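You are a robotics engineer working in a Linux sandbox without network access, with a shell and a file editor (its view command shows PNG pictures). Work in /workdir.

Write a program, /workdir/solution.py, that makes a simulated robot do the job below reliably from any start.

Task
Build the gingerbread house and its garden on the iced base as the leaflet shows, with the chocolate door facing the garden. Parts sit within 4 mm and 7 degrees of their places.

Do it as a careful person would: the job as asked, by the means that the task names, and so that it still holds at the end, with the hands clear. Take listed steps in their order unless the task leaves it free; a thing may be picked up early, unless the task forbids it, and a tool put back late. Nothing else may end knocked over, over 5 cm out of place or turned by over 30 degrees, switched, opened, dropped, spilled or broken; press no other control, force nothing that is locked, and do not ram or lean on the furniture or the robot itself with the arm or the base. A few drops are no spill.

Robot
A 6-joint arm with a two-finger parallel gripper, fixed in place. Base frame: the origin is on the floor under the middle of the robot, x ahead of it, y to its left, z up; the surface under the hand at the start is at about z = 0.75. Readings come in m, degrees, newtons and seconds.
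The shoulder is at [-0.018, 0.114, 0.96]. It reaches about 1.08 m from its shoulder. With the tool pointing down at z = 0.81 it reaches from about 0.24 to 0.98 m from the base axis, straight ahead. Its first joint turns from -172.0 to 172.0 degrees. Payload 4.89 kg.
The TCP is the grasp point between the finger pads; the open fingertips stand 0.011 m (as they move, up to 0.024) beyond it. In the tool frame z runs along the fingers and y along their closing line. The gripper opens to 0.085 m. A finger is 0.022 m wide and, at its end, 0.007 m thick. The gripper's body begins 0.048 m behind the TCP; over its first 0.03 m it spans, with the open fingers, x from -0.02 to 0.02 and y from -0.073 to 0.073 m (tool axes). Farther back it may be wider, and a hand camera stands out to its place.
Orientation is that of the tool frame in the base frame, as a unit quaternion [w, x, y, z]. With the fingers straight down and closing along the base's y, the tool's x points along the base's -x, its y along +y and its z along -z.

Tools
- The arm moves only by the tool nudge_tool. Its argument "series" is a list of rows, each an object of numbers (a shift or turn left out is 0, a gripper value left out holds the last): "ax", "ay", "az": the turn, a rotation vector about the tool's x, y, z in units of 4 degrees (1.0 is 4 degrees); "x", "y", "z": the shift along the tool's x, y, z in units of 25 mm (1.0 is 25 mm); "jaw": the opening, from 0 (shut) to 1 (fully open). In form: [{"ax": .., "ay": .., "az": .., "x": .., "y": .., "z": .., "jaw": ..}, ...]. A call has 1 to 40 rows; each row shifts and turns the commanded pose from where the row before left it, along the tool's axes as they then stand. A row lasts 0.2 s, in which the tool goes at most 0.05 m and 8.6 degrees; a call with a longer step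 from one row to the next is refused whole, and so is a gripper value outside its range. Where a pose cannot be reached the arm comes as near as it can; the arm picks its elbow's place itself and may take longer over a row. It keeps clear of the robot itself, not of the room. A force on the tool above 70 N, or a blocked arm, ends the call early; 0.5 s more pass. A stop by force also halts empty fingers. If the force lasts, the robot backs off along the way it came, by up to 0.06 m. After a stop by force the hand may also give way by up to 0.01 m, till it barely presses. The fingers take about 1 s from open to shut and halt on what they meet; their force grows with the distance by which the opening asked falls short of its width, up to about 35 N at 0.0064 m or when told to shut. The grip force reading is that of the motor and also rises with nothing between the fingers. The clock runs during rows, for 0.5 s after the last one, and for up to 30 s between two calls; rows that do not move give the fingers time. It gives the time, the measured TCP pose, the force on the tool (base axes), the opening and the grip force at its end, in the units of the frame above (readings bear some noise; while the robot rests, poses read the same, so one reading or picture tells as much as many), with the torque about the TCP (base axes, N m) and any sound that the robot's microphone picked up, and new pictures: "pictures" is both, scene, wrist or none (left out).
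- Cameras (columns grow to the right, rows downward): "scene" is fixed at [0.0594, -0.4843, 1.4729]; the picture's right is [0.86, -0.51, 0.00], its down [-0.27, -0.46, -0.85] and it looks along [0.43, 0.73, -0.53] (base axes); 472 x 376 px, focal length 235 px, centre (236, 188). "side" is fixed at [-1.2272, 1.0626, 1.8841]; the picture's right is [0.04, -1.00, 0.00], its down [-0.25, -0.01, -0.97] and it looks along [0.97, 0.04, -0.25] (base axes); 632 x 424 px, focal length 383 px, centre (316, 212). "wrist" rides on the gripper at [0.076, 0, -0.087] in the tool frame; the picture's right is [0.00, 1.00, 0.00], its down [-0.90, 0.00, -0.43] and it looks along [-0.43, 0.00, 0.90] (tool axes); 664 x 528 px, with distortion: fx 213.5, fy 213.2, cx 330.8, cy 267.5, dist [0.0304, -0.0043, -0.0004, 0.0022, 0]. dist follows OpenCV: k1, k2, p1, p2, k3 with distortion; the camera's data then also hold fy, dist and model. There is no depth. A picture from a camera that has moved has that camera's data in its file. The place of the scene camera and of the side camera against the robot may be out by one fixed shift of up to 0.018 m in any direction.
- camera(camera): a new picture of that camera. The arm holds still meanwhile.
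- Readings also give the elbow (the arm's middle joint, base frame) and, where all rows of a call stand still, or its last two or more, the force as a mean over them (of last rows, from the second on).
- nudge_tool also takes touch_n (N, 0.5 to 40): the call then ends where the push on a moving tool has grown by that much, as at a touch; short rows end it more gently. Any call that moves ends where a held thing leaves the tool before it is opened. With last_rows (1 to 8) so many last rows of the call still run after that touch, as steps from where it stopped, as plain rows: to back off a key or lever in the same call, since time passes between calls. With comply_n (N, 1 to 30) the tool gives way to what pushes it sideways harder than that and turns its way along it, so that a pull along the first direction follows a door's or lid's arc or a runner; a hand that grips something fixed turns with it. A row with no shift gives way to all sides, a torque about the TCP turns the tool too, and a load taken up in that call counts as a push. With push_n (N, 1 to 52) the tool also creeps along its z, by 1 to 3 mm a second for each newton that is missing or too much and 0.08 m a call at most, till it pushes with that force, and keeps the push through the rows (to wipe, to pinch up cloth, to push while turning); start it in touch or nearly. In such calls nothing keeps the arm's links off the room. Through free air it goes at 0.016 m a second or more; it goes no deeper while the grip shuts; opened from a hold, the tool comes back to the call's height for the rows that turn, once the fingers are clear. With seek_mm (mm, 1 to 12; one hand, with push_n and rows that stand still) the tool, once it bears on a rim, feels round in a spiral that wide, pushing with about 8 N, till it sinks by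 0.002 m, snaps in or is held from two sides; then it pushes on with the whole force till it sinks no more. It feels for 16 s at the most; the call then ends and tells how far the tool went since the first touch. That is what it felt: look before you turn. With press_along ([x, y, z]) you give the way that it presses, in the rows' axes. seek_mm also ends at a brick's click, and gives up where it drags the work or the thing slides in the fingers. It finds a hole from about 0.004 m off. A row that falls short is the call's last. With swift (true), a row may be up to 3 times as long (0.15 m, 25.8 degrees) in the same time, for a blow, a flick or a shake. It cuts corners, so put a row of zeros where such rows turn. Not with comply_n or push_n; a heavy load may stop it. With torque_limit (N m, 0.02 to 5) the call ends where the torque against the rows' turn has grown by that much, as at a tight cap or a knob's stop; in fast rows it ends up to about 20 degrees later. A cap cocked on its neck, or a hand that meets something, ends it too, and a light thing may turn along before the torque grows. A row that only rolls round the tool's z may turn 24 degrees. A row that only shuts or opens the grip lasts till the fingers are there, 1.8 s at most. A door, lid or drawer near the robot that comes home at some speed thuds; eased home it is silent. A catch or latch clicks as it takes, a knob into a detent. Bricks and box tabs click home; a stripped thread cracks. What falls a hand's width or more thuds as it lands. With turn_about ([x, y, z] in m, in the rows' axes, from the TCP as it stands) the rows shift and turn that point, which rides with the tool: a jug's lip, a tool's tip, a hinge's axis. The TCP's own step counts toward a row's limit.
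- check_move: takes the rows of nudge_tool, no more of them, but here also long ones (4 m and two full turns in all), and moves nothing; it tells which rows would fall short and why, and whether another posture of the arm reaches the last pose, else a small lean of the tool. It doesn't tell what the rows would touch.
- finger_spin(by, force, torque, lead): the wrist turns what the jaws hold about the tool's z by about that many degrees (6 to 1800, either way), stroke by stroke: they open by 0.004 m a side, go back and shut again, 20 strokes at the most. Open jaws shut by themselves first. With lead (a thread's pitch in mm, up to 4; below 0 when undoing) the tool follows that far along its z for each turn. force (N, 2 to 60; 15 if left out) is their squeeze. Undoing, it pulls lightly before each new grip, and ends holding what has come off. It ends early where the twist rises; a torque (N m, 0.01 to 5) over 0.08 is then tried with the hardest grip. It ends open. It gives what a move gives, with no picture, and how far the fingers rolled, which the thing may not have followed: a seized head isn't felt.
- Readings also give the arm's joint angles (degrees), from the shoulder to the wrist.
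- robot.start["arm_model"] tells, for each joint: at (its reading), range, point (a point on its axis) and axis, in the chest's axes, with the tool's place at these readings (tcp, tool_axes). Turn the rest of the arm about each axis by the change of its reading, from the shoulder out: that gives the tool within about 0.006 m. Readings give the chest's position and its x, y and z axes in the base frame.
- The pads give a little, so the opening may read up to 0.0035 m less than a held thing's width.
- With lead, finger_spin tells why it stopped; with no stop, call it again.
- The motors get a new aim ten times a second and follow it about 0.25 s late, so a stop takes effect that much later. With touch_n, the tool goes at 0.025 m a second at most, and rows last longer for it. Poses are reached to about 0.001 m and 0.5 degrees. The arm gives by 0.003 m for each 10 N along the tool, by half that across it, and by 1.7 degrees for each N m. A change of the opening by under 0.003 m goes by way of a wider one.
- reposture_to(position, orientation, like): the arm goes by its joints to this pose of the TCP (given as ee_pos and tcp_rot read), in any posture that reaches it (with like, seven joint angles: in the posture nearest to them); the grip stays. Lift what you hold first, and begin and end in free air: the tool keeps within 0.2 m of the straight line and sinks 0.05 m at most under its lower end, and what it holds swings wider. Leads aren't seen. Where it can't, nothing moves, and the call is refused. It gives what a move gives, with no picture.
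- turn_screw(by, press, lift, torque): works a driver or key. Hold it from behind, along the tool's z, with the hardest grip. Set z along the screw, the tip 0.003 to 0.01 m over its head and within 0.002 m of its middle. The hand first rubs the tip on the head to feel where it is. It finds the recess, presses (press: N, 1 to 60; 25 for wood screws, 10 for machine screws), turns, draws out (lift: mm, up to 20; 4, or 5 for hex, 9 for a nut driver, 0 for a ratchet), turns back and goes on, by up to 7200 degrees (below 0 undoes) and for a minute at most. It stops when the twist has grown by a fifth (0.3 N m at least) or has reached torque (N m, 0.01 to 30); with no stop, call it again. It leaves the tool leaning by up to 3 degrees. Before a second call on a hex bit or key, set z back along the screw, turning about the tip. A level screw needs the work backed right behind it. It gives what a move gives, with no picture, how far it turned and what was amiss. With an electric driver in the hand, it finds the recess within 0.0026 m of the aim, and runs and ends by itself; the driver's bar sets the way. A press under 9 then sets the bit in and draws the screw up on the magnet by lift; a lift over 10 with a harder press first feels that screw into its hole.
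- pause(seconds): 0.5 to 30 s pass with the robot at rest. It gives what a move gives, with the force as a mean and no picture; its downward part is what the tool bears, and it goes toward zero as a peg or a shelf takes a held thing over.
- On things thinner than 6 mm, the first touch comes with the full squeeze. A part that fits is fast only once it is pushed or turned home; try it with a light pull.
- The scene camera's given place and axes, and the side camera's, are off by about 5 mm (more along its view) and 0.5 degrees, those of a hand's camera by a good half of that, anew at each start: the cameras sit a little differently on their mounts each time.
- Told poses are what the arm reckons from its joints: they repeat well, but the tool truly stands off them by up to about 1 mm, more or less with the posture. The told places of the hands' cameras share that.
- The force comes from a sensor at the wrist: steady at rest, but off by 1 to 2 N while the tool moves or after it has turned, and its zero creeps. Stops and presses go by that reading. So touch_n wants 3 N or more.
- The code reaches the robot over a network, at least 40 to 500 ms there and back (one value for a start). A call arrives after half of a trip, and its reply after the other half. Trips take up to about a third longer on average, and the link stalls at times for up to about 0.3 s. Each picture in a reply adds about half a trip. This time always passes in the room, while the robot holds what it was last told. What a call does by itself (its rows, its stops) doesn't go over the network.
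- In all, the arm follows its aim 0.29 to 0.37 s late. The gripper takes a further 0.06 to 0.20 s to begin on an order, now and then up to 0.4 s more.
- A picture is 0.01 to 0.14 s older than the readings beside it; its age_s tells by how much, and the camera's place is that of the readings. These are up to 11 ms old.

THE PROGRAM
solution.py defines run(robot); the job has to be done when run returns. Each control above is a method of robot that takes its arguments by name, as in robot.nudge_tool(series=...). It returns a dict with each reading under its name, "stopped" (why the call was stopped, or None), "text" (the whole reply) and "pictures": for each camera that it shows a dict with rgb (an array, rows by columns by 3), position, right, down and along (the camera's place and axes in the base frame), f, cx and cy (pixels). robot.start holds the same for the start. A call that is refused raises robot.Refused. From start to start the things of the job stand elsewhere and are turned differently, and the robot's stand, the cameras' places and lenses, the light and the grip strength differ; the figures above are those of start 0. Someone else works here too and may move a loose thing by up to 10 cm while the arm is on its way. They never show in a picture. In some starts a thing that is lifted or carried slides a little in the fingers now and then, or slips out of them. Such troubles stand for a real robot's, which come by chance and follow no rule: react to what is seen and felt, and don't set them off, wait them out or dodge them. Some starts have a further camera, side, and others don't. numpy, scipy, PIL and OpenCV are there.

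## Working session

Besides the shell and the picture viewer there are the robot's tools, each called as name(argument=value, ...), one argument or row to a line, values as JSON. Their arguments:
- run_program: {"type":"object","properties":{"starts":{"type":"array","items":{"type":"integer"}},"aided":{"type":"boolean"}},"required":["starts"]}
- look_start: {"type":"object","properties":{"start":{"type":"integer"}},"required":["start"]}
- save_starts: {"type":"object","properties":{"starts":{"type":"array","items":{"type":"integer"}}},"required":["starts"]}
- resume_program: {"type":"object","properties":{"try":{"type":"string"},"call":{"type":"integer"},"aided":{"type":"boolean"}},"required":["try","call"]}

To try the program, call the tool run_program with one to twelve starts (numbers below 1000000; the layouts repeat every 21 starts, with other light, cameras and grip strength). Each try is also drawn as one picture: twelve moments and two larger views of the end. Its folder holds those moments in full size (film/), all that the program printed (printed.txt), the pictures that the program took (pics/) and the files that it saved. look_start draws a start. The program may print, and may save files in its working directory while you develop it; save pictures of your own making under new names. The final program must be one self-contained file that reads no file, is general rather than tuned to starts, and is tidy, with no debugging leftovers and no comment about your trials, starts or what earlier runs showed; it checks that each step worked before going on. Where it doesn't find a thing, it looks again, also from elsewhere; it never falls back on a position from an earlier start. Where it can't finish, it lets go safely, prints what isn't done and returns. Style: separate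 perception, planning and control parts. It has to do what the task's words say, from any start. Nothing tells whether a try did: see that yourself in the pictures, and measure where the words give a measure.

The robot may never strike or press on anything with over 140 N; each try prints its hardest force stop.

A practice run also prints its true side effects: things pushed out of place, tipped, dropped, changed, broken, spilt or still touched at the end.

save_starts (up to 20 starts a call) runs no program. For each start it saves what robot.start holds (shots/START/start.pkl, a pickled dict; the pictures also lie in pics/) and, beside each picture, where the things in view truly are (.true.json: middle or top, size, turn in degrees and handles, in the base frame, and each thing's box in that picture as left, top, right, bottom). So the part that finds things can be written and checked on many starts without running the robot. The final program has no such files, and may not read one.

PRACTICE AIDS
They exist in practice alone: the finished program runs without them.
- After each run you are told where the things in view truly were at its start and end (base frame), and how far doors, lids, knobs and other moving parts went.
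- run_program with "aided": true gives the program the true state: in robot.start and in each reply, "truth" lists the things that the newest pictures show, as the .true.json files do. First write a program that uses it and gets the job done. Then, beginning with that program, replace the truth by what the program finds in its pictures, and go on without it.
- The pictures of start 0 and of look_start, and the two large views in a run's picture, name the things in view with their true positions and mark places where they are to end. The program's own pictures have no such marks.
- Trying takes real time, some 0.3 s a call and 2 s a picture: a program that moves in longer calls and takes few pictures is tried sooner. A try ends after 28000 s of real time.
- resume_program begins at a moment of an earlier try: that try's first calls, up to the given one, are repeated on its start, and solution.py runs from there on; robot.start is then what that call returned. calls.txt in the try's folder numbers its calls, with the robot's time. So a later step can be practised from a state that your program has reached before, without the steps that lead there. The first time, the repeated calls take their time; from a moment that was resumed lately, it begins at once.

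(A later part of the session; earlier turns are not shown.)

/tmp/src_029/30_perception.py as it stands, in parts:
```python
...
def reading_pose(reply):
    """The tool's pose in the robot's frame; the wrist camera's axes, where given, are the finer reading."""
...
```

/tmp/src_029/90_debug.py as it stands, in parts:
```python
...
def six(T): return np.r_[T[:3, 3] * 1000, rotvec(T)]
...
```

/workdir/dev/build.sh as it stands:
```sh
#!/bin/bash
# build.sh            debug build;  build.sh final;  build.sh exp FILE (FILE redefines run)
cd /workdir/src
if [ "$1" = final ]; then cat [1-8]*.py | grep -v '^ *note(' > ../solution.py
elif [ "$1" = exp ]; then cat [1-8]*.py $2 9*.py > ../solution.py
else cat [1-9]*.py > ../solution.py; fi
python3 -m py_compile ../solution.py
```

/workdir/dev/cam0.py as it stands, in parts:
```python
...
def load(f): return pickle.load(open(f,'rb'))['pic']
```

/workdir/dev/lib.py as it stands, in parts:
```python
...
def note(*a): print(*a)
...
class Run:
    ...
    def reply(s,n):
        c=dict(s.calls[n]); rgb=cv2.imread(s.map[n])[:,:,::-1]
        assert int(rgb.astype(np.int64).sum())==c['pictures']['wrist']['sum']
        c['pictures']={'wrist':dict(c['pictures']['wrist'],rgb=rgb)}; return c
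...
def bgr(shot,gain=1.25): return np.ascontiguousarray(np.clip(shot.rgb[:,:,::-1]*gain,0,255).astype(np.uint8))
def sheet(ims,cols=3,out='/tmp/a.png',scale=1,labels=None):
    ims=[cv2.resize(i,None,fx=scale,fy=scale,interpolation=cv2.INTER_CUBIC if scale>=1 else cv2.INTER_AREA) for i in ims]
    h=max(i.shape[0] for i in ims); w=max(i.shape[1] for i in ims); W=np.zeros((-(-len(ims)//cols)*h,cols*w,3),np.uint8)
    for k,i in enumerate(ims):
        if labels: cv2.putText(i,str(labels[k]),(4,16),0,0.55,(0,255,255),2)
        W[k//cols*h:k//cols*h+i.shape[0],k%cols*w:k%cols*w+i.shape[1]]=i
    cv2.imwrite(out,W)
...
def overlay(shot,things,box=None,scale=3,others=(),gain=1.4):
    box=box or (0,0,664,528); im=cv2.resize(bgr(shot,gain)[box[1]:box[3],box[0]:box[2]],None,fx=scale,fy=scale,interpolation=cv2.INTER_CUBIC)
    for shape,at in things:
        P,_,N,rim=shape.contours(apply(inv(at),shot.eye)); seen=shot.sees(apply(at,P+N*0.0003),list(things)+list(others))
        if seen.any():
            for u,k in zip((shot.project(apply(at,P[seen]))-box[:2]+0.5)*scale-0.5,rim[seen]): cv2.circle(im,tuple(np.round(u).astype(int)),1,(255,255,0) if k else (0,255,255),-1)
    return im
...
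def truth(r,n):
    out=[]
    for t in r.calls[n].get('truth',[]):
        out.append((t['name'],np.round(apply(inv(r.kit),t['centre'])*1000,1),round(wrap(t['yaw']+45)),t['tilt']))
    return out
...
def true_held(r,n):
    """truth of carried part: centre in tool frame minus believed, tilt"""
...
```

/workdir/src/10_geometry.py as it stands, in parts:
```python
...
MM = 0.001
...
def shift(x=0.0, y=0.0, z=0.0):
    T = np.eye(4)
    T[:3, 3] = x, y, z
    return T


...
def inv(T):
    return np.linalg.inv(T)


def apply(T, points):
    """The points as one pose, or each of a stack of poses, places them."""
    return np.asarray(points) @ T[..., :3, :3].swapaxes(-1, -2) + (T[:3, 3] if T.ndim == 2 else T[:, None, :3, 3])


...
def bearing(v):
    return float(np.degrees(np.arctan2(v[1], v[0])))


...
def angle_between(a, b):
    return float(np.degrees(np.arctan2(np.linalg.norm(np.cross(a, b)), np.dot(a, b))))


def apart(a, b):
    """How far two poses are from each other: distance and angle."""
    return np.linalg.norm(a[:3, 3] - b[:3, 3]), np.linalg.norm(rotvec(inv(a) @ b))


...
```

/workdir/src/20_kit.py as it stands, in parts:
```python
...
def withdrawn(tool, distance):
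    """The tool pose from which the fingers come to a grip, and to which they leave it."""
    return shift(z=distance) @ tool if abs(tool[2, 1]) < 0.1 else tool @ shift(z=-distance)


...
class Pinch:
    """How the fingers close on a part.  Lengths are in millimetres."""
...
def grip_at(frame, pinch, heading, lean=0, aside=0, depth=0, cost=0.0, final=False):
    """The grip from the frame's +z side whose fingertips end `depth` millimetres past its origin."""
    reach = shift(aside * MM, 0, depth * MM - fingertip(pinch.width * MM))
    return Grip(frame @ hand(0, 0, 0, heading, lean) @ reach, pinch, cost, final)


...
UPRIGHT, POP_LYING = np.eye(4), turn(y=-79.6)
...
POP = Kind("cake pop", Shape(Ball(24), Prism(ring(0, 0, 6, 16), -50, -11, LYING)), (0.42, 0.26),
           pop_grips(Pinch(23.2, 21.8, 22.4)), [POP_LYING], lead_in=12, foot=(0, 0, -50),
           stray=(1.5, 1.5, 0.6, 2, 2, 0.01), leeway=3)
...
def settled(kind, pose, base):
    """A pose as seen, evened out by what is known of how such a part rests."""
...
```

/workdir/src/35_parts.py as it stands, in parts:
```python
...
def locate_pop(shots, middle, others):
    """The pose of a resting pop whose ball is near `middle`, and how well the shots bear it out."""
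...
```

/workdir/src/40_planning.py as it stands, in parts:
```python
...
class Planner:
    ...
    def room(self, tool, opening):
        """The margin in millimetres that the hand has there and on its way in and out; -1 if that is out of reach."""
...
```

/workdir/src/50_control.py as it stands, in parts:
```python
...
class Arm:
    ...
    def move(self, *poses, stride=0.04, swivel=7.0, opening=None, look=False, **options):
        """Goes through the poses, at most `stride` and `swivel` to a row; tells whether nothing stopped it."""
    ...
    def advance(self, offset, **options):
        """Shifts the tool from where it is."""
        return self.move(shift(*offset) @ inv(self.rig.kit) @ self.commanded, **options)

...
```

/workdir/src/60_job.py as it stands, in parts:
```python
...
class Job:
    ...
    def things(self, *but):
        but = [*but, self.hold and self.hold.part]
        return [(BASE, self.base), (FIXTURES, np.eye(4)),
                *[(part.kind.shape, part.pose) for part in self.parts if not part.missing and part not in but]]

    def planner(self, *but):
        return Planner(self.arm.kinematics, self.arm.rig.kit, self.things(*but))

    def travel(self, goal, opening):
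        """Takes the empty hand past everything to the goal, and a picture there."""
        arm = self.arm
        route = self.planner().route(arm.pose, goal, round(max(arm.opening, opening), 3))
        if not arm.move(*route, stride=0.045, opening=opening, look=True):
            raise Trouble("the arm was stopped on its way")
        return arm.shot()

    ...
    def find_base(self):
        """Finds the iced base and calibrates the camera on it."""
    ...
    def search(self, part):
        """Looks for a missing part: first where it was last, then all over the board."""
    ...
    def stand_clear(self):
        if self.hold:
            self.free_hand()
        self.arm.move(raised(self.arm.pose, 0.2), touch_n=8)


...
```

```bash
cd /workdir/runs; for d in 00* 01*; do f=$d/log.txt; [ -f $f ] || f=$d/printed.txt; n=$(grep -c -i 'crash' $f 2>/dev/null); [ "$n" != 0 ] && echo "$d $n"; done | tr '\n' ';'; echo; ls | head -40 | tr '\n' ' '; echo; grep -h -i -B3 -A1 'crash' 0[01]*/log.txt 2>/dev/null | cut -c1-170 | head -60
```

```text
002_start20 ;007_start0 4;008_start0 2;015_start0 1;016_start0 2;
002_start20 003_start0 004_start0 005_start0 006_start0 007_start0 008_start0 009_start0 009_start17 009_start2 010_start0 011_start0 011_start1 011_start2 011_start3 012_start0 012_start1 013_start0 014_start0 015_start0 015_start1 016_start0 017_start0 018_start0 019_start2 019_start25 020_start100 020_start101 020_start102 020_start103 020_start104 020_start105 021_start2 021_start7 022_start10 022_start7 023_start101 023_start102 023_start103 024_start100 
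  #79 t229.5 nudge8 [ 179.74   55.16  149.79] h90 F[-0.2, 0.0, -0.3] w0.0195 g0.0  mean force: [0.19, -0.02, -0.11]
  #80 t231.3 nudge4 [ 179.81   55.09   97.79] h90 F[0.1, 0.1, 0.0] w0.0195 g0.3 PIC mean force: [0.43, 0.2, -0.26]
  #81 t234.4 nudge6 [ 179.81   55.38   58.39] h90 F[-0.1, -0.3, 0.0] w0.0195 g0.1  touch_n=5 mean force: [-0.12, -0.06, 0.08]
  #82 t235.9 nudge1 [ 179.74   55.30   58.19] h90 F[-0.2, -0.1, 0.1] w0.0088 g34.9 PIC mean force: [-0.08, -0.25, 0.01] heard: crash
  #83 t238.5 nudge7 [ 179.45   55.16   77.99] h90 F[-0.1, 0.0, -0.8] w0.0088 g35.1  mean force: [0.05, 0.0, -0.77]
--
  #89 t256.2 nudge15 [ 224.07   54.60  149.09] h90 F[-1.2, -0.5, 0.7] w0.0195 g0.0  mean force: [-0.74, -0.43, 0.86]
  #90 t258.0 nudge4 [ 224.00   55.09   97.79] h90 F[-1.0, -0.6, 0.7] w0.0195 g0.1 PIC mean force: [-0.8, -0.45, 0.68]
  #91 t261.2 nudge6 [ 224.14   54.95   57.99] h90 F[-0.1, 0.3, 0.5] w0.0195 g0.0  touch_n=5 mean force: [0.05, 0.21, 0.15]
  #92 t262.7 nudge1 [ 224.14   54.95   58.09] h90 F[0.0, 0.1, 0.4] w0.0111 g34.7 PIC mean force: [-0.07, 0.29, 0.26] heard: crash
  #93 t265.3 nudge7 [ 224.00   54.95   78.29] h90 F[0.4, 0.2, -0.5] w0.0111 g35.1  mean force: [0.25, 0.13, -0.48]
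--
  #99 t282.9 nudge15 [ 274.35   54.47  149.39] h90 F[0.1, 0.0, -1.3] w0.0195 g0.0  mean force: [0.5, 0.31, -0.96]
  #100 t284.7 nudge4 [ 274.28   54.54   70.79] h90 F[0.6, 0.1, -1.0] w0.0195 g0.0 PIC mean force: [0.79, 0.18, -1.41]
  #101 t287.8 nudge7 [ 274.06   54.75   31.19] h90 F[0.1, 0.1, 0.3] w0.0195 g0.1  touch_n=5 mean force: [0.1, 0.08, 0.36]
  #102 t289.4 nudge1 [ 274.06   54.75   31.19] h90 F[-0.2, 0.0, 0.3] w0.0147 g34.7 PIC mean force: [-0.03, -0.08, 0.24] heard: crash
  #103 t291.9 nudge7 [ 274.21   54.75   51.19] h90 F[-0.1, 0.4, -0.6] w0.0145 g34.5  mean force: [0.0, 0.34, -0.46]
--
  #109 t310.4 nudge16 [ 319.46   54.40  149.69] h90 F[-0.9, -0.7, 1.0] w0.0199 g0.1  mean force: [-0.68, -0.7, 1.12]
  #110 t312.1 nudge4 [ 319.25   54.61   71.49] h90 F[-1.0, -0.8, 0.8] w0.0199 g0.0 PIC mean force: [-0.81, -0.65, 0.62]
  #111 t315.2 nudge7 [ 319.39   54.47   31.59] h90 F[0.0, 0.1, -0.2] w0.0199 g0.1  touch_n=5 mean force: [0.12, 0.05, -0.18]
  #112 t317.0 nudge1 [ 319.39   54.47   31.59] h90 F[0.1, 0.0, -0.2] w0.008 g34.9 PIC mean force: [0.17, 0.12, -0.26] heard: crash
  #113 t319.5 nudge7 [ 319.11   54.75   50.79] h90 F[0.2, 0.0, -1.0] w0.008 g34.3  mean force: [0.35, -0.17, -0.86]
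--
  #13 t35.3 nudge1 [ 179.45   55.00   58.67] h90 F[-0.7, -0.7, 0.9] w0.0147 g0.1  mean force: [-0.6, -0.68, 0.77]
  #14 t36.9 nudge1 [ 179.45   55.00   58.67] h90 F[-0.7, -0.7, 0.5] w0.008 g7.5  mean force: [-0.66, -0.67, 0.81]
  #15 t38.2 nudge1 [ 179.45   55.00   58.67] h90 F[-0.5, -0.5, 0.7] w0.0147 g0.0  mean force: [-0.64, -0.69, 0.83]
  #16 t40.4 nudge1 [ 179.45   55.00   58.57] h90 F[-0.7, -0.4, 0.6] w0.0105 g20.4  mean force: [-0.58, -0.55, 0.74] heard: crash
  #17 t42.4 nudge1 [ 179.45   55.00   58.67] h90 F[-0.6, -0.7, 0.5] w0.0145 g0.1  mean force: [-0.6, -0.54, 0.66]
--
  #21 t50.4 nudge1 [ 274.20   55.42   31.77] h90 F[-0.5, -0.4, 0.8] w0.0147 g0.0  mean force: [-0.49, -0.4, 0.98]
  #22 t51.8 nudge1 [ 274.27   55.49   31.77] h90 F[-0.3, -0.5, 1.2] w0.008 g6.8  mean force: [-0.41, -0.38, 0.99]
  #23 t53.2 nudge1 [ 274.20   55.42   31.77] h90 F[-0.6, -0.5, 1.1] w0.0147 g0.0  mean force: [-0.52, -0.4, 1.01]
  #24 t55.2 nudge1 [ 274.20   55.42   31.57] h90 F[-0.3, -0.4, 1.1] w0.0111 g21.5  mean force: [-0.45, -0.47, 1.01] heard: crash
  #25 t56.8 nudge1 [ 274.48   55.42   31.97] h90 F[0.0, -1.0, 2.3] w0.0151 g0.4  mean force: [-0.25, -0.87, 1.59]
--
fit tree [179.97  55.26 -18.09   0.10   0.00  89.70] [ 0.26  0.03 -0.09  0.07 -0.06 -0.30] 0.784 opening 0.02
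  #150 t383.9 n3 [ 180.72   55.00   96.60] h90 l0 F[0.0, 0.1, -0.2] w0.0195 g0.0 
  #151 t386.8 n10 [ 180.23   54.79   58.30] h90 l0 F[0.3, 0.0, 0.1] w0.0195 g0.1  touch_n=4
  #152 t389.4 n1 [ 180.23   54.79   58.30] h90 l0 F[0.2, 0.1, -0.1] w0.0147 g34.9  heard: crash
  #153 t389.4 c [ 180.23   54.79   58.30] h90 l0 F[0.2, 0.1, -0.1] w0.0147 g34.9 PIC taken
--
  #14 t79.8 n2 [ 180.08   54.37   57.70] h90 l0 F[0.5, -0.2, 0.0] w0.008 g4.4 
  #15 t81.8 n2 [ 180.01   54.44   57.70] h90 l0 F[0.5, -0.1, -0.1] w0.008 g1.2 
tree direct 7.2 [(3.3, 8.0, 1.8), (0.5, 8.0, 2.1), (2.0, 8.0, 1.7), (0.1, 8.0, 1.8), (4.4, 8.0, 1.7), (1.2, 8.0, 2.0)]
  #16 t84.4 n2 [ 180.01   54.44   57.70] h90 l0 F[0.3, -0.2, 0.0] w0.0147 g29.6  heard: crash
tree direct 7.0 [(29.6, 14.7, 2.6)]
--
  #36 t152.0 n9 [ 225.27   55.05   57.90] h90 l0 F[-0.1, -0.5, -0.4] w0.008 g1.4 
  #37 t155.2 n9 [ 225.27   55.05   57.90] h90 l0 F[-0.4, -0.3, -0.4] w0.008 g0.0 
  #38 t158.9 n9 [ 225.27   55.05   57.90] h90 l0 F[-0.2, -0.3, -0.1] w0.008 g5.7 
  #39 t162.7 n9 [ 225.27   55.05   57.70] h90 l0 F[-0.3, -0.3, -0.2] w0.0101 g13.9  heard: crash
tree ramp 7.0 [(5.6, 8.0, 4.0), (4.7, 8.0, 3.6), (1.4, 8.0, 3.3), (0.0, 8.0, 3.2), (5.7, 8.0, 3.7), (13.9, 10.1, 3.8)]
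```

```bash
cd /workdir/runs; for d in 0[0-2]*; do f=$d/log.txt; [ -f $f ] && grep -H -i -B4 'crash' $f | grep -E 'w0\.0(1[89]|2[0-4])' | grep -v 'w0.019[59]' | cut -c1-170; done | head -30; echo; grep -l -i 'pop' 00*/log.txt 01*/log.txt; grep -h -i 'pop' 015*/log.txt 016*/log.txt 017*/log.txt 018*/log.txt| cut -c1-220 | head -30
```

```text
010_start0/log.txt
011_start0/log.txt
011_start2/log.txt
012_start0/log.txt
012_start1/log.txt
015_start0/log.txt
015_start1/log.txt
019_start2/log.txt
019_start25/log.txt
pop [162.56 -15.42 -20.08] (array([164.02, -25.27,  -5.07]), array([ 0.61,  0.76, -0.22])) 0.916
pop [280.07 -49.05  34.42] (array([279.85, -49.83,  34.73]), array([ 0.06,  0.06, -1.00])) 0.898
===== cake pop
fit cake pop [165.44 -26.41  -5.02  61.68 -46.95   0.11] [ 1.47 -1.08  0.02  0.75  0.90  0.00] 0.975 opening 0.036
   pop [-0.10 -0.13 18.21] [-49.10  -0.00  28.16] 0.954
pop [-200.00 -110.00   -6.00] (array([-200.69, -110.36,   -5.70]), array([-0.01,  0.98, -0.20])) 0.933
fit cake pop [-200.87 -110.59   -5.70   77.52    0.90   -0.26] [-0.18 -0.04  0.22 -0.93 -0.32 -0.00] 0.951 opening 0.036
pop [143.11 120.03 -23.64] (array([147.04,  99.27,  -6.33]), array([-0.05, -0.98, -0.19])) 0.93
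pop [  46.26 -187.22   -5.55] (array([  46.42, -186.71,   -5.48]), array([ 0.89,  0.40, -0.22])) 0.947
===== cake pop
```

```bash
cd /workdir; grep -h -c . /dev/null; cat > dev/exp_stick.py <<'E'

def run(robot):
    job = Job(robot); arm = job.arm
    job.find_base()
    pops = [p for p in job.parts if p.kind is POP]
    for part in pops: job.search(part)
    lying = inv(POP_LYING)
    def reading(tag):
        g = [robot.pause(seconds=0.5)["gripper_force"] for _ in range(3)]
        note("RES", tag, round(arm.opening * 1000, 1), arm.reply["gripper_force"], g, "L" if arm.lost else "", "CRASH" if "crash" in arm.reply["text"] else "")
        arm.lost = False
    def visit(part, grip, opening):
        for _ in range(2):
            shot = job.travel(withdrawn(part.pose @ grip.tool, 0.055), opening)
            pose, support = locate_pop([shot], part.pose[:3, 3], job.things(part))
            pose = settled(POP, pose, job.base)
            d = apart(pose, part.pose); note("fit2", six(inv(part.pose) @ pose), support)
            if support < 0.7: return False
            part.pose = pose
            if d[0] < 4 * MM and d[1] < 6: break
        if job.planner(part).room(part.pose @ grip.tool, opening) < 1: return False
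        grasp = part.pose @ grip.tool
        arm.move(withdrawn(grasp, 48 * MM)); arm.move(grasp, stride=0.005, touch_n=4)
        return True
    for k, part in enumerate(pops):
        if part.pose[2, 2] > 0.9: continue
        pl = job.planner(part)
        done = 0
        for off, lean in ((0, -44), (12, -44), (0, -36), (-12, -44), (0, 0), (15, 0), (0, -44), (24, -44), (5, -44), (-5, -44)):
            grip = grip_at(lying, Pinch(23.2, 21.8, 22.4), 180 + off, lean, 4 if lean else 0, 7.5 if lean else 9)
            try:
                if pl.room(part.pose @ grip.tool, 0.0352) < 2 or not visit(part, grip, 0.0352): continue
            except Trouble as t:
                note("trouble:", t); continue
            for again in range(2):
                arm.grip(*[0.028] * again, 0.0218); reading(f"ball {k} off {off} lean {lean}")
            arm.grip(0.026); arm.grip(0.032); arm.move(withdrawn(arm.pose, 0.055), stride=0.012)
        for heading in (180, 0):
            grip = grip_at(lying @ shift(x=0.031), Pinch(6, 5, 6.3), heading, 0, 0, 10.3)
            if pl.room(part.pose @ grip.tool, 0.018) >= 1 and visit(part, grip, 0.018):
                for ask in ((6.5, 6.0, 5.5, 5.0, 4.5, 0), (4.5, 0))[k]:
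                    arm.grip(0.012, ask * MM); reading(f"stick {k} ask {ask}")
                arm.advance([0, 0, 0.015], stride=0.005, look=True); reading("lifted")
                arm.advance([0, 0, -0.015], stride=0.005); arm.grip(0.018); arm.advance([0, 0, 0.06], look=True)
                break
    job.stand_clear()
E
dev/build.sh exp /workdir/dev/exp_stick.py && echo ok
```

```text
0
ok
```

run_program(
  starts=[114,115,116],
  aided=true,
)

```text
start 114: the program ran to its end; ended at 130 s after 61 calls; force stops 0; side effects: house pop0 broken; picture: runs/031_start114/film.png
truly, at the start (base frame, m): gingerbread wall middle [0.41, 0.46, 0.794], turned -135.0 degrees; door gable middle [0.342, 0.528, 0.808], turned -135.0 degrees; roof panel middle [0.283, 0.354, 0.772], turned 135.0 degrees; biscuit tree middle [0.665, 0.205, 0.799], turned -135.0 degrees; biscuit fence middle [0.732, 0.138, 0.78], turned -135.0 degrees; cake pop middle [0.699, 0.263, 0.766], turned -57.0 degrees; gingerbread wall middle [0.378, 0.491, 0.794], turned -135.0 degrees; plain gable middle [0.308, 0.562, 0.808], turned -135.0 degrees; roof panel middle [0.194, 0.442, 0.772], turned 135.0 degrees; biscuit tree middle [0.697, 0.173, 0.799], turned -135.0 degrees; biscuit fence middle [0.764, 0.106, 0.78], turned -135.0 degrees; cake pop middle [0.476, 0.092, 0.766], turned -24.0 degrees; candy stick middle [0.583, 0.025, 0.77], turned 45.0 degrees; iced base middle [0.499, 0.293, 0.767], turned -45.0 degrees; grey pastry board middle [0.484, 0.279, 0.761], turned -45.0 degrees
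truly, at the end (base frame, m): gingerbread wall middle [0.41, 0.46, 0.794], turned -135.0 degrees; door gable middle [0.342, 0.528, 0.808], turned -135.0 degrees; roof panel middle [0.283, 0.354, 0.772], turned 135.0 degrees; biscuit tree middle [0.665, 0.205, 0.799], turned -135.0 degrees; biscuit fence middle [0.732, 0.138, 0.78], turned -135.0 degrees; cake pop middle [0.701, 0.26, 0.763], turned -82.0 degrees; gingerbread wall middle [0.378, 0.491, 0.794], turned -135.0 degrees; plain gable middle [0.308, 0.562, 0.808], turned -135.0 degrees; roof panel middle [0.194, 0.442, 0.772], turned 135.0 degrees; biscuit tree middle [0.697, 0.173, 0.799], turned -135.0 degrees; biscuit fence middle [0.764, 0.106, 0.78], turned -135.0 degrees; cake pop middle [0.475, 0.093, 0.766], turned -25.0 degrees; candy stick middle [0.583, 0.025, 0.77], turned 45.0 degrees; grey pastry board middle [0.484, 0.279, 0.761], turned -45.0 degrees; iced base middle [0.499, 0.293, 0.767], turned -45.0 degrees

start 115: the program ran to its end; ended at 134 s after 45 calls; force stops 0; side effects: house pop1 broken; picture: runs/031_start115/film.png
truly, at the start (base frame, m): gingerbread wall middle [0.481, 0.389, 0.794], turned -135.0 degrees; door gable middle [0.413, 0.457, 0.808], turned -135.0 degrees; roof panel middle [0.354, 0.283, 0.772], turned 135.0 degrees; biscuit tree middle [0.735, 0.134, 0.799], turned -135.0 degrees; biscuit fence middle [0.803, 0.067, 0.78], turned -135.0 degrees; cake pop middle [0.653, 0.028, 0.766], turned -129.0 degrees; gingerbread wall middle [0.449, 0.421, 0.794], turned -135.0 degrees; plain gable middle [0.378, 0.491, 0.808], turned -135.0 degrees; roof panel middle [0.265, 0.371, 0.772], turned 135.0 degrees; biscuit tree middle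 [0.767, 0.103, 0.799], turned -135.0 degrees; biscuit fence middle [0.834, 0.035, 0.78], turned -135.0 degrees; cake pop middle [0.582, -0.019, 0.766], turned 41.0 degrees; candy stick middle [0.654, -0.046, 0.77], turned 45.0 degrees; iced base middle [0.569, 0.223, 0.767], turned -45.0 degrees; grey pastry board middle [0.555, 0.209, 0.761], turned -45.0 degrees; gingerbread leaflet middle [0.76, 0.432, 0.883], turned -42.0 degrees
truly, at the end (base frame, m): gingerbread wall middle [0.481, 0.389, 0.794], turned -135.0 degrees; door gable middle [0.413, 0.457, 0.808], turned -135.0 degrees; roof panel middle [0.354, 0.283, 0.772], turned 135.0 degrees; biscuit tree middle [0.735, 0.134, 0.799], turned -135.0 degrees; biscuit fence middle [0.803, 0.067, 0.78], turned -135.0 degrees; cake pop middle [0.654, 0.028, 0.766], turned -129.0 degrees; gingerbread wall middle [0.449, 0.421, 0.794], turned -135.0 degrees; plain gable middle [0.378, 0.491, 0.808], turned -135.0 degrees; roof panel middle [0.265, 0.371, 0.772], turned 135.0 degrees; biscuit tree middle [0.767, 0.103, 0.799], turned -135.0 degrees; biscuit fence middle [0.834, 0.035, 0.78], turned -135.0 degrees; cake pop middle [0.585, -0.016, 0.763], turned 32.0 degrees; candy stick middle [0.654, -0.046, 0.77], turned 45.0 degrees; grey pastry board middle [0.555, 0.209, 0.761], turned -45.0 degrees; iced base middle [0.569, 0.223, 0.767], turned -45.0 degrees

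start 116: the program ran to its end; ended at 127 s after 49 calls; force stops 0; side effects: none; picture: runs/031_start116/film.png
truly, at the start (base frame, m): gingerbread wall middle [0.41, 0.389, 0.794], turned -135.0 degrees; door gable middle [0.342, 0.457, 0.808], turned -135.0 degrees; roof panel middle [0.283, 0.283, 0.772], turned 135.0 degrees; biscuit tree middle [0.665, 0.134, 0.799], turned -135.0 degrees; biscuit fence middle [0.732, 0.067, 0.78], turned -135.0 degrees; cake pop middle [0.736, 0.153, 0.766], turned 10.0 degrees; gingerbread wall middle [0.378, 0.421, 0.794], turned -135.0 degrees; plain gable middle [0.308, 0.491, 0.808], turned -135.0 degrees; roof panel middle [0.194, 0.371, 0.772], turned 135.0 degrees; biscuit tree middle [0.697, 0.103, 0.799], turned -135.0 degrees; biscuit fence middle [0.764, 0.035, 0.78], turned -135.0 degrees; cake pop middle [0.375, 0.105, 0.766], turned 164.0 degrees; candy stick middle [0.583, -0.046, 0.77], turned 45.0 degrees; grey pastry board middle [0.484, 0.209, 0.761], turned -45.0 degrees; iced base middle [0.499, 0.223, 0.767], turned -45.0 degrees
truly, at the end (base frame, m): gingerbread wall middle [0.41, 0.389, 0.794], turned -135.0 degrees; door gable middle [0.342, 0.457, 0.808], turned -135.0 degrees; roof panel middle [0.283, 0.283, 0.772], turned 135.0 degrees; biscuit tree middle [0.665, 0.134, 0.799], turned -135.0 degrees; biscuit fence middle [0.732, 0.067, 0.78], turned -135.0 degrees; cake pop middle [0.735, 0.152, 0.766], turned 10.0 degrees; gingerbread wall middle [0.378, 0.421, 0.794], turned -135.0 degrees; plain gable middle [0.308, 0.491, 0.808], turned -135.0 degrees; roof panel middle [0.194, 0.371, 0.772], turned 135.0 degrees; biscuit tree middle [0.697, 0.103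, 0.799], turned -135.0 degrees; biscuit fence middle [0.764, 0.035, 0.78], turned -135.0 degrees; cake pop middle [0.374, 0.106, 0.766], turned 163.0 degrees; candy stick middle [0.583, -0.046, 0.77], turned 45.0 degrees; gingerbread leaflet middle [0.696, 0.417, 0.883], turned -43.0 degrees; iced base middle [0.499, 0.223, 0.767], turned -45.0 degrees; grey pastry board middle [0.484, 0.209, 0.761], turned -45.0 degrees
```

```bash
cd /workdir/runs; for d in 031*; do echo $d; grep -E '^(RES|fit2|search|trouble)' $d/log.txt | cut -c1-140; done
```

```text
031_start114
search cake pop [157.73 114.81 -16.99] [159.55 102.11  -6.02  53.70 -66.09  64.45] 0.89
search cake pop [ 132.72 -176.14   -6.44] [ 132.85 -175.89   -6.02   75.19  -51.75   90.24] 0.963
fit2 [-0.04  0.03  0.20 -0.13 -0.00 -0.02] 0.914
RES stick 0 ask 6.5 6.3 0.0 [0.1, 0.0, 0.1]  
RES stick 0 ask 6.0 6.3 0.1 [0.1, 0.0, 0.0]  
RES stick 0 ask 5.5 5.9 0.9 [0.7, 0.1, 0.5]  
RES stick 0 ask 5.0 5.3 3.0 [3.0, 3.2, 3.0]  
RES stick 0 ask 4.5 5.3 2.9 [2.7, 3.1, 3.4]  
RES stick 0 ask 0 3.3 17.6 [17.3, 17.0, 16.4]  
RES lifted 2.6 16.8 [16.2, 16.9, 17.1]  
fit2 [-0.12  1.02  0.63 -1.36  0.00 -0.25] 0.951
RES ball 1 off 0 lean -44 20.1 16.4 [1.0, 0.2, 0.6]  
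RES ball 1 off 0 lean -44 22.1 0.5 [0.0, 0.5, 0.0]  
fit2 [-3.10 -0.36 -1.26 -0.80  1.50 -0.16] 0.988
031_start115
search cake pop [178.24 -76.96 -15.06] [178.48 -79.95  -6.02   5.52 -79.46   6.63] 0.938
search cake pop [ 199.48 -163.28   -7.31] [ 199.60 -163.23   -6.02  112.50   -5.33  135.03] 0.971
fit2 [-0.15  0.18  0.84 -0.03 -0.00 -0.01] 0.976
RES ball 0 off 0 lean -44 21.6 0.1 [0.0, 0.3, 0.5] L 
RES ball 0 off 0 lean -44 21.6 0.5 [0.7, 0.7, 0.6]  
fit2 [-3.17  0.20 -1.47 -0.31  1.42 -0.06] 0.988
fit2 [ 2.86  0.34 -1.28 -0.04 -4.14 -0.01] 0.833
RES stick 1 ask 4.5 3.3 18.6 [18.4, 19.0, 18.2]  
RES stick 1 ask 0 0.0 18.8 [19.3, 19.5, 19.5]  
RES lifted 0.0 19.3 [19.3, 18.9, 19.4]  
031_start116
search cake pop [ -22.16 -154.65  -14.62] [ -14.01 -153.96   -6.02  -42.30  -71.36  -50.77] 0.85
search cake pop [235.10 109.27 -11.33] [233.68 107.40  -6.02  96.57 -29.83 115.91] 0.967
fit2 [-0.10  0.08  0.52  0.10  0.00  0.02] 0.988
RES ball 0 off 0 lean -36 22.4 1.0 [1.0, 0.9, 0.7]  
RES ball 0 off 0 lean -36 22.4 0.0 [0.0, 0.1, 0.0] L 
fit2 [-4.21 -0.00 -1.50 -2.45  0.02 -0.45] 0.976
fit2 [-3.37 -0.11 -1.55  0.04 -0.02  0.01] 0.939
fit2 [  2.11   1.80  -1.05  -1.82 -10.55  -0.16] 0.928
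fit2 [ 0.65  0.18  0.06 -0.01 -4.63  0.00] 0.953
RES stick 1 ask 4.5 4.0 0.0 [0.0, 0.1, 0.0]  
RES stick 1 ask 0 0.0 17.1 [15.8, 15.9, 16.3]  
RES lifted 0.0 19.6 [19.8, 19.8, 19.6]  
```

```bash
cd /workdir/dev; cat > /tmp/t.py <<'E'
from lib import *
import re
rows=[]
for d in sorted(glob.glob('/workdir/runs/02[3-9]*')+glob.glob('/workdir/runs/030*')):
    try: r=Run(d)
    except Exception as e: continue
    for n,c in r.calls.items():
        a=c['args'].get('series')
        if a and set(a[-1])=={'jaw'} and abs(a[-1]['jaw']*85-21.8)<0.75 and c['carried'] is None:
            tool=inv(c['kit'])@reading_pose(c)
            ps=[(np.linalg.norm(p[:3,3]-tool[:3,3]),i) for i,p in enumerate(c['parts']) if p is not None and i in (9,10)]
            if not ps or min(ps)[0]>0.03: continue
            p=c['parts'][min(ps)[1]]; h=inv(tool)@p
            m=next((k for k in r.pics if k>n and r.calls[k]['carried'] is not None),None)
            th=true_held(r,m) if m and m-n<6 else None
            print(d[-12:],n,'from %.0f'%(r.calls[n-1]['width']*1000),'rows',len(a),'off %5.1f'%np.degrees(np.arcsin(h[1,2])),'up %.0f'%np.degrees(np.arccos(p[2,2])),'lean %.0f'%angle_between(tool[:3,2],[0,0,-1]),'w %.1f g %.1f'%(c['width']*1000,c['gripper_force']),'L' if c['stopped'] else ' ', '' if th is None else np.round(th[0],1))
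E
python3 - < /tmp/t.py | sed 's/_start/ /' | sort -k8,8n | awk '{$1=$1};1'
```

```text
025 107 163 from 35 rows 1 off -43.9 up 80 lean 0 w 22.3 g 0.7 L
025 107 166 from 22 rows 2 off -44.0 up 80 lean 0 w 22.7 g 1.2
025 107 170 from 22 rows 2 off -43.9 up 80 lean 0 w 22.3 g 1.6 [ 0.50 -0.10 -0.10]
025 107 182 from 35 rows 1 off 0.2 up 80 lean 44 w 22.3 g 0.8
025 107 186 from 22 rows 2 off 0.2 up 80 lean 44 w 22.3 g 0.4 [ 0.40 -0.30 -0.20]
025 107 187 from 22 rows 2 off 0.2 up 80 lean 44 w 22.0 g 1.7 [ 0.40 -0.30 -0.20]
025 109 170 from 35 rows 1 off -11.8 up 101 lean 57 w 22.8 g 0.7
025 109 174 from 23 rows 2 off -11.8 up 101 lean 57 w 22.3 g 0.5
025 109 176 from 22 rows 2 off -11.8 up 101 lean 57 w 21.6 g 1.3 [-0.30 0.20 2.00]
025 111 157 from 36 rows 1 off -23.5 up 80 lean 36 w 22.8 g 0.0
025 111 158 from 23 rows 2 off -23.5 up 80 lean 36 w 22.1 g 0.5
025 111 162 from 22 rows 2 off -23.5 up 80 lean 36 w 22.1 g 0.2
025 111 163 from 22 rows 2 off -23.5 up 80 lean 36 w 21.6 g 1.1
025 111 220 from 35 rows 1 off -29.7 up 80 lean 0 w 22.3 g 0.1
025 111 221 from 22 rows 2 off -29.7 up 80 lean 0 w 22.1 g 0.0
025 111 222 from 22 rows 2 off -29.7 up 80 lean 0 w 21.6 g 0.7
025 111 226 from 21 rows 2 off -29.7 up 80 lean 0 w 21.6 g 0.6
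025 111 289 from 36 rows 1 off -0.1 up 80 lean 36 w 22.8 g 0.1
025 111 290 from 23 rows 2 off -0.1 up 80 lean 36 w 22.1 g 0.1
025 111 291 from 22 rows 2 off -0.1 up 80 lean 36 w 22.1 g 0.4
025 111 292 from 22 rows 2 off -0.1 up 80 lean 36 w 21.2 g 1.0
025 111 313 from 35 rows 1 off 0.1 up 80 lean 44 w 22.3 g 0.9
025 111 316 from 22 rows 2 off 0.1 up 80 lean 44 w 21.6 g 0.2 L
025 111 317 from 22 rows 2 off 0.1 up 80 lean 44 w 21.6 g 0.1
025 111 318 from 22 rows 2 off 0.1 up 80 lean 44 w 21.6 g 0.1
025 111 343 from 36 rows 1 off 0.1 up 80 lean 36 w 22.3 g 0.0
025 111 344 from 22 rows 2 off 0.1 up 80 lean 36 w 22.3 g 0.1
025 111 345 from 22 rows 2 off 0.1 up 80 lean 36 w 21.2 g 0.1
025 111 346 from 21 rows 2 off 0.1 up 80 lean 36 w 20.7 g 0.1
025 111 386 from 35 rows 1 off 11.9 up 80 lean 44 w 22.1 g 0.0
025 111 387 from 22 rows 2 off 11.9 up 80 lean 44 w 22.1 g 0.1
025 111 388 from 22 rows 2 off 11.9 up 80 lean 44 w 21.2 g 0.1
025 111 389 from 21 rows 2 off 11.9 up 80 lean 44 w 21.2 g 0.1
025 111 398 from 36 rows 1 off -0.1 up 80 lean 52 w 22.3 g 0.0
025 111 399 from 22 rows 2 off -0.1 up 80 lean 52 w 22.3 g 0.0
025 111 400 from 22 rows 2 off -0.1 up 80 lean 52 w 21.6 g 0.1
025 111 401 from 22 rows 2 off -0.1 up 80 lean 52 w 21.2 g 0.3
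028 107 65 from 35 rows 1 off -44.3 up 80 lean 0 w 22.0 g 1.4 [ 0.70 0.40 0.50]
028 107 82 from 35 rows 1 off 0.0 up 80 lean 44 w 22.3 g 0.8 [ 0.30 -0.20 0.10]
028 107 99 from 35 rows 1 off -0.1 up 1 lean 1 w 22.0 g 0.1 L [ 0.30 0.40 0.20]
028 109 42 from 35 rows 1 off 14.7 up 100 lean 21 w 22.3 g 1.4 [-0.10 0.90 0.50]
028 109 55 from 35 rows 1 off 0.1 up 80 lean 44 w 20.8 g 2.3 [ 0.20 -0.40 0.30]
028 109 74 from 36 rows 1 off 29.4 up 89 lean 10 w 22.1 g 0.9 [-0.30 0.30 0.40]
028 109 87 from 36 rows 1 off -0.1 up 80 lean 44 w 22.3 g 1.1 [ 0.20 -0.60 -0.30]
028 111 53 from 36 rows 1 off -23.5 up 80 lean 36 w 22.1 g 1.0 [ 0.50 0.20 0.10]
028 111 69 from 35 rows 1 off -0.1 up 80 lean 44 w 22.3 g 1.0 [ 0.00 0.10 0.40]
029 106 308 from 28 rows 1 off 44.1 up 80 lean 0 w 22.8 g 1.3 [-0.10 -0.30 -0.10]
029 106 309 from 23 rows 2 off 44.1 up 80 lean 0 w 22.4 g 1.1 [-0.10 -0.30 -0.10]
029 106 326 from 35 rows 1 off -11.9 up 80 lean 44 w 22.4 g 1.0 [ 0.10 -0.30 1.00]
029 106 346 from 35 rows 1 off 0.0 up 80 lean 44 w 22.0 g 1.2 L [ 0.30 0.80 1.00]
029 108 214 from 36 rows 1 off 0.0 up 68 lean 33 w 22.0 g 0.5 [ 2.10 -0.50 0.10]
029 108 229 from 35 rows 1 off 11.7 up 80 lean 44 w 22.3 g 0.5 [ 0.50 -0.80 0.20]
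029 108 246 from 35 rows 1 off -0.4 up 0 lean 1 w 20.9 g 2.3 [-0.60 0.60 -0.60]
029 110 225 from 36 rows 1 off 11.5 up 80 lean 44 w 22.4 g 0.7 [ 1.40 -0.20 0.20]
029 110 241 from 35 rows 1 off 0.1 up 80 lean 44 w 21.6 g 0.1 L [ 1.10 0.50 0.40]
030 112 256 from 30 rows 1 off 12.1 up 80 lean 36 w 22.4 g 0.7 [-0.80 -1.80 0.40]
030 112 296 from 35 rows 1 off 23.7 up 80 lean 44 w 22.8 g 1.8 L [-2.40 22.00 -3.20]
030 112 297 from 23 rows 2 off 23.7 up 80 lean 44 w 22.8 g 2.2 L [-2.40 22.00 -3.20]
030 112 298 from 23 rows 2 off 23.7 up 80 lean 44 w 22.4 g 1.3 [-2.40 22.00 -3.20]
030 113 257 from 28 rows 1 off 29.7 up 80 lean 0 w 22.3 g 0.8 [ 1.20 -0.70 -0.00]
030 113 274 from 35 rows 1 off 0.1 up 80 lean 44 w 20.9 g 2.4 [ 0.50 0.90 1.00]
030 113 292 from 35 rows 1 off -11.9 up 80 lean 36 w 22.3 g 0.9 [ 0.30 0.90 0.20]
030 113 327 from 35 rows 1 off 0.1 up 80 lean 36 w 22.0 g 0.2 L [-6.70 0.30 10.80]
030 113 339 from 36 rows 1 off 0.3 up 80 lean 36 w 21.5 g 0.3 [ 0.20 0.70 0.10]
030 113 368 from 36 rows 1 off 11.7 up 73 lean 37 w 22.0 g 1.2 [-0.00 -0.10 1.00]
030 113 382 from 36 rows 1 off 0.4 up 80 lean 44 w 22.0 g 1.2 [ 1.20 -0.20 1.10]
030 114 247 from 35 rows 1 off -11.8 up 80 lean 44 w 22.4 g 0.9 [ 0.10 0.60 0.40]
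030 114 267 from 35 rows 1 off -0.0 up 80 lean 44 w 22.1 g 0.0 L [-3.10 -0.50 2.80]
030 115 250 from 35 rows 1 off 0.1 up 80 lean 36 w 20.5 g 14.7 [-0.20 -1.00 0.50]
030 115 276 from 35 rows 1 off -0.2 up 80 lean 36 w 22.0 g 1.1 [-0.50 -0.20 0.90]
030 115 293 from 35 rows 1 off -44.1 up 80 lean 0 w 22.9 g 1.6 [-0.40 0.60 0.30]
030 115 294 from 23 rows 2 off -44.1 up 80 lean 0 w 22.4 g 1.9 [-0.40 0.60 0.30]
030 115 310 from 35 rows 1 off -0.3 up 80 lean 44 w 21.6 g 0.1 L [ 0.20 -0.20 0.40]
030 116 245 from 35 rows 1 off 14.9 up 80 lean 0 w 22.4 g 0.9 [-0.60 -0.40 -0.10]
030 116 259 from 35 rows 1 off 0.1 up 80 lean 52 w 21.6 g 0.2 L [-4.10 -0.30 3.30]
030 117 312 from 35 rows 1 off 0.1 up 80 lean 0 w 21.5 g 0.1 L [ 0.60 0.10 8.10]
030 117 331 from 31 rows 1 off -11.8 up 80 lean 36 w 21.8 g 0.6 [ 0.80 0.10 0.80]
030 117 347 from 35 rows 1 off 44.0 up 86 lean 7 w 22.9 g 1.8 [ 0.10 -0.00 -0.10]
030 117 348 from 23 rows 2 off 44.0 up 86 lean 7 w 19.6 g 25.0 [ 0.10 -0.00 -0.10]
030 117 362 from 35 rows 1 off 0.0 up 80 lean 44 w 22.6 g 0.4 [ 0.50 0.30 0.70]
030 117 363 from 23 rows 2 off 0.0 up 80 lean 44 w 21.8 g 0.6 [ 0.50 0.30 0.70]
030 117 521 from 35 rows 1 off 0.1 up 6 lean 6 w 21.8 g 0.3 [ 0.90 -0.50 0.60]
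030 117 546 from 35 rows 1 off 0.1 up 2 lean 2 w 22.6 g 0.3
030 117 547 from 23 rows 2 off 0.1 up 2 lean 2 w 22.6 g 0.7
030 117 548 from 23 rows 2 off 0.1 up 2 lean 2 w 22.6 g 0.0
030 117 549 from 23 rows 2 off 0.1 up 2 lean 2 w 22.6 g 0.5 [ 0.90 -0.30 0.60]
030 117 550 from 23 rows 2 off 0.1 up 2 lean 2 w 22.6 g 1.2 [ 0.90 -0.30 0.60]
030 117 551 from 23 rows 2 off 0.1 up 2 lean 2 w 22.6 g 0.1 [ 0.90 -0.30 0.60]
030 117 552 from 23 rows 2 off 0.1 up 2 lean 2 w 21.8 g 0.4 [ 0.90 -0.30 0.60]
```

```bash
cd /workdir/dev; cat > /tmp/t.py <<'E'
from lib import *
for d in sorted(glob.glob('/workdir/runs/0[12]*')):
    try: calls=pickle.load(open(d+'/calls.pkl','rb'))
    except Exception as e: continue
    out=[]
    for k,c in enumerate(calls):
        a=c['args'].get('series')
        if a and set(a[-1])=={'jaw'} and 14<a[-1]['jaw']*85<23.5 and 17<c['width']*1000<23.5 and c['gripper_force']>0.45 and 'kit' in c:
            tool=inv(c['kit'])@reading_pose(c)
            if tool[2,3]<0.02 and abs(c['width']*1000-22)>0.9 and tool[2,3]<0.0145:
                out.append('#%d ask %.1f w %.1f g %.1f>%.1f/%.1f %s'%(c['n'],a[-1]['jaw']*85,c['width']*1000,c['gripper_force'],calls[min(k+2,len(calls)-1)]['gripper_force'],calls[min(k+2,len(calls)-1)]['width']*1000,'CRASH' if 'crash' in c['text'] else ''))
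    if out: print(d[-12:],'; '.join(out))
E
python3 - < /tmp/t.py | cut -c1-400; cd ..; grep -l 'broken' runs/*/*.txt 2>/dev/null | head; ls runs/031_start114
```

```text
/019_start25 #19 ask 23.2 w 23.1 g 0.7>0.2/23.8 
020_start102 #177 ask 22.9 w 23.2 g 0.5>0.5/23.2 
020_start103 #429 ask 22.9 w 23.2 g 0.5>1.0/23.2 
020_start104 #394 ask 22.9 w 23.2 g 0.7>0.0/23.2 
/022_start10 #24 ask 23.0 w 23.1 g 0.5>0.2/23.1 ; #29 ask 22.5 w 23.1 g 0.5>0.1/23.1 ; #49 ask 20.0 w 19.9 g 13.5>0.6/20.6 ; #54 ask 19.0 w 19.6 g 2.0>1.7/19.6 ; #59 ask 17.0 w 18.9 g 2.9>2.8/18.9 
s/022_start7 #25 ask 23.0 w 23.3 g 0.7>0.4/22.9 ; #30 ask 22.5 w 23.3 g 0.5>0.3/23.3 ; #50 ask 20.0 w 20.4 g 2.0>1.6/20.4 ; #55 ask 19.0 w 20.0 g 2.0>1.5/19.6 ; #60 ask 17.0 w 18.9 g 4.8>3.2/18.5 
025_start111 #167 ask 20.7 w 20.7 g 0.9>0.5/20.7 ; #171 ask 20.7 w 20.7 g 0.5>1.4/20.7 ; #173 ask 20.7 w 20.7 g 1.4>0.5/20.7 ; #181 ask 20.7 w 20.7 g 1.0>0.5/20.7 ; #251 ask 20.7 w 20.7 g 0.7>0.5/20.7 ; #271 ask 20.7 w 20.7 g 1.0>0.5/20.7 ; #275 ask 20.7 w 20.7 g 0.5>0.5/20.7 ; #300 ask 20.7 w 19.6 g 2.9>2.5/19.6 ; #357 ask 20.7 w 20.7 g 0.8>0.7/20.7 ; #361 ask 20.7 w 20.7 g 0.5>0.3/20.7 ; #365 as
028_start109 #55 ask 21.8 w 20.8 g 2.3>2.8/20.8 
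calls.pkl
calls.txt
film
film.png
log.txt
pics
printed.txt
solution.py
```

```bash
cd /workdir/dev; cat > /tmp/t.py <<'E'
from lib import *
ims=[];lab=[]
for st,ns in ((112,(258,261,263,270,276,282)),(114,(269,274,278)),(116,(261,266,268))):
    r=Run(30,st)
    for n in ns:
        if n not in r.pics: n=min(m for m in r.pics if m>n)
        ims.append(bgr(r.shot(n),1.3)[180:350,270:400]); lab.append(f'{st}/{n}')
sheet(ims,6,'/tmp/a.png',2,lab)
E
python3 - < /tmp/t.py
```

```text
(no output)
```

View /tmp/a.png

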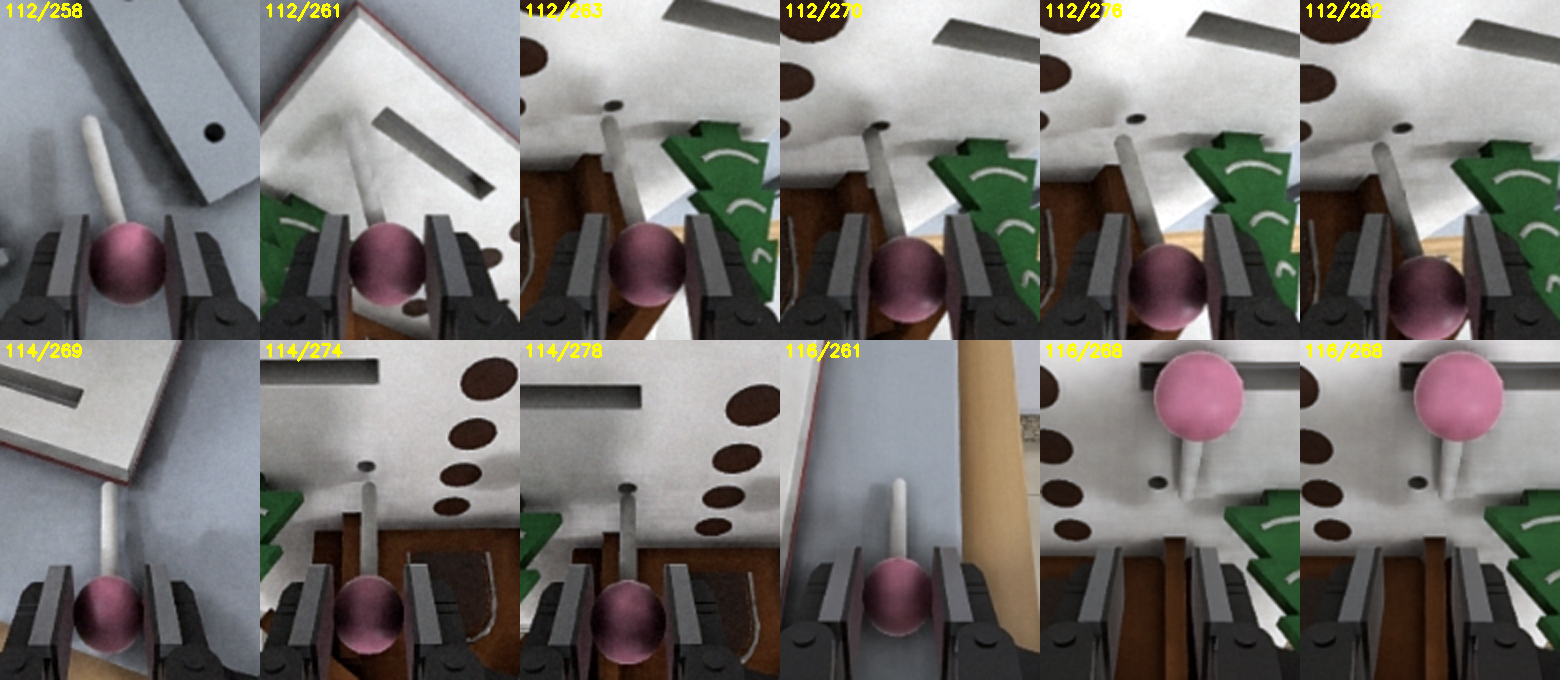

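```bash
cd /workdir/dev; cat > /tmp/t.py <<'E'
from lib import *
r=Run(30,114)
print([t for t in truth(r,293) if 'pop' in t[0]], [t for t in truth(r,299) if 'pop' in t[0]])
p=r.calls[294]['parts'][10]; print(apply(p,[0,0,-0.019])*1000, angle_between(p[:3,2],[0,0,1]), bearing(-p[:3,2]))
print(r.calls[295]['text'][:900]); print(r.calls[295]['wrist_torque'], r.calls[294]['joint angles'])
ims=[bgr(r.shot(n),1.3) for n in (292,293)]
ims[1]=overlay(r.shot(293),[(POP.shape,p)],None,1)
sheet(ims,2,'/tmp/a.png',1.2)
E
python3 - < /tmp/t.py
```

```text
[('cake pop', array([ 51.70, -84.90,   7.10]), 139, 82)] [('cake pop', array([ 51.70, -84.90,   7.10]), 138, 82)]
[  67.58 -100.61   -0.85] 57.40162248240743 10.035260005787997
time: 752.5
ee_pos: [0.4625, 0.1843, 0.8077]
tcp_rot: [0.035, 0.947, -0.297, 0.114]
wrist_force: [0.2, 0.5, 0.4]
wrist_torque: [-0.08, 0.06, -0.04]
width: 0.0353
gripper_force: 0.0
joint angles: [12.6, 14.8, 0.0, 136.7, 160.9, 100.0, -133.4]
elbow: [0.164, 0.031, 1.3709]
joints allow a turn about the tool's z of: [300.0, -40.0]
chest position: [-0.0001, -0.0, 0.96]
chest axes: [[1.0, 0.0, 0.0001], [0.0, 1.0, 0.0], [-0.0001, 0.0, 1.0]]
stopped in row 11: the force on the tool changed by as much as was asked; the commanded pose now lies on the row's line, as far along as the tool got
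[-0.08, 0.06, -0.04] [12.5, 7.9, 0.0, 134.9, 152.2, 100.0, -133.5]
```

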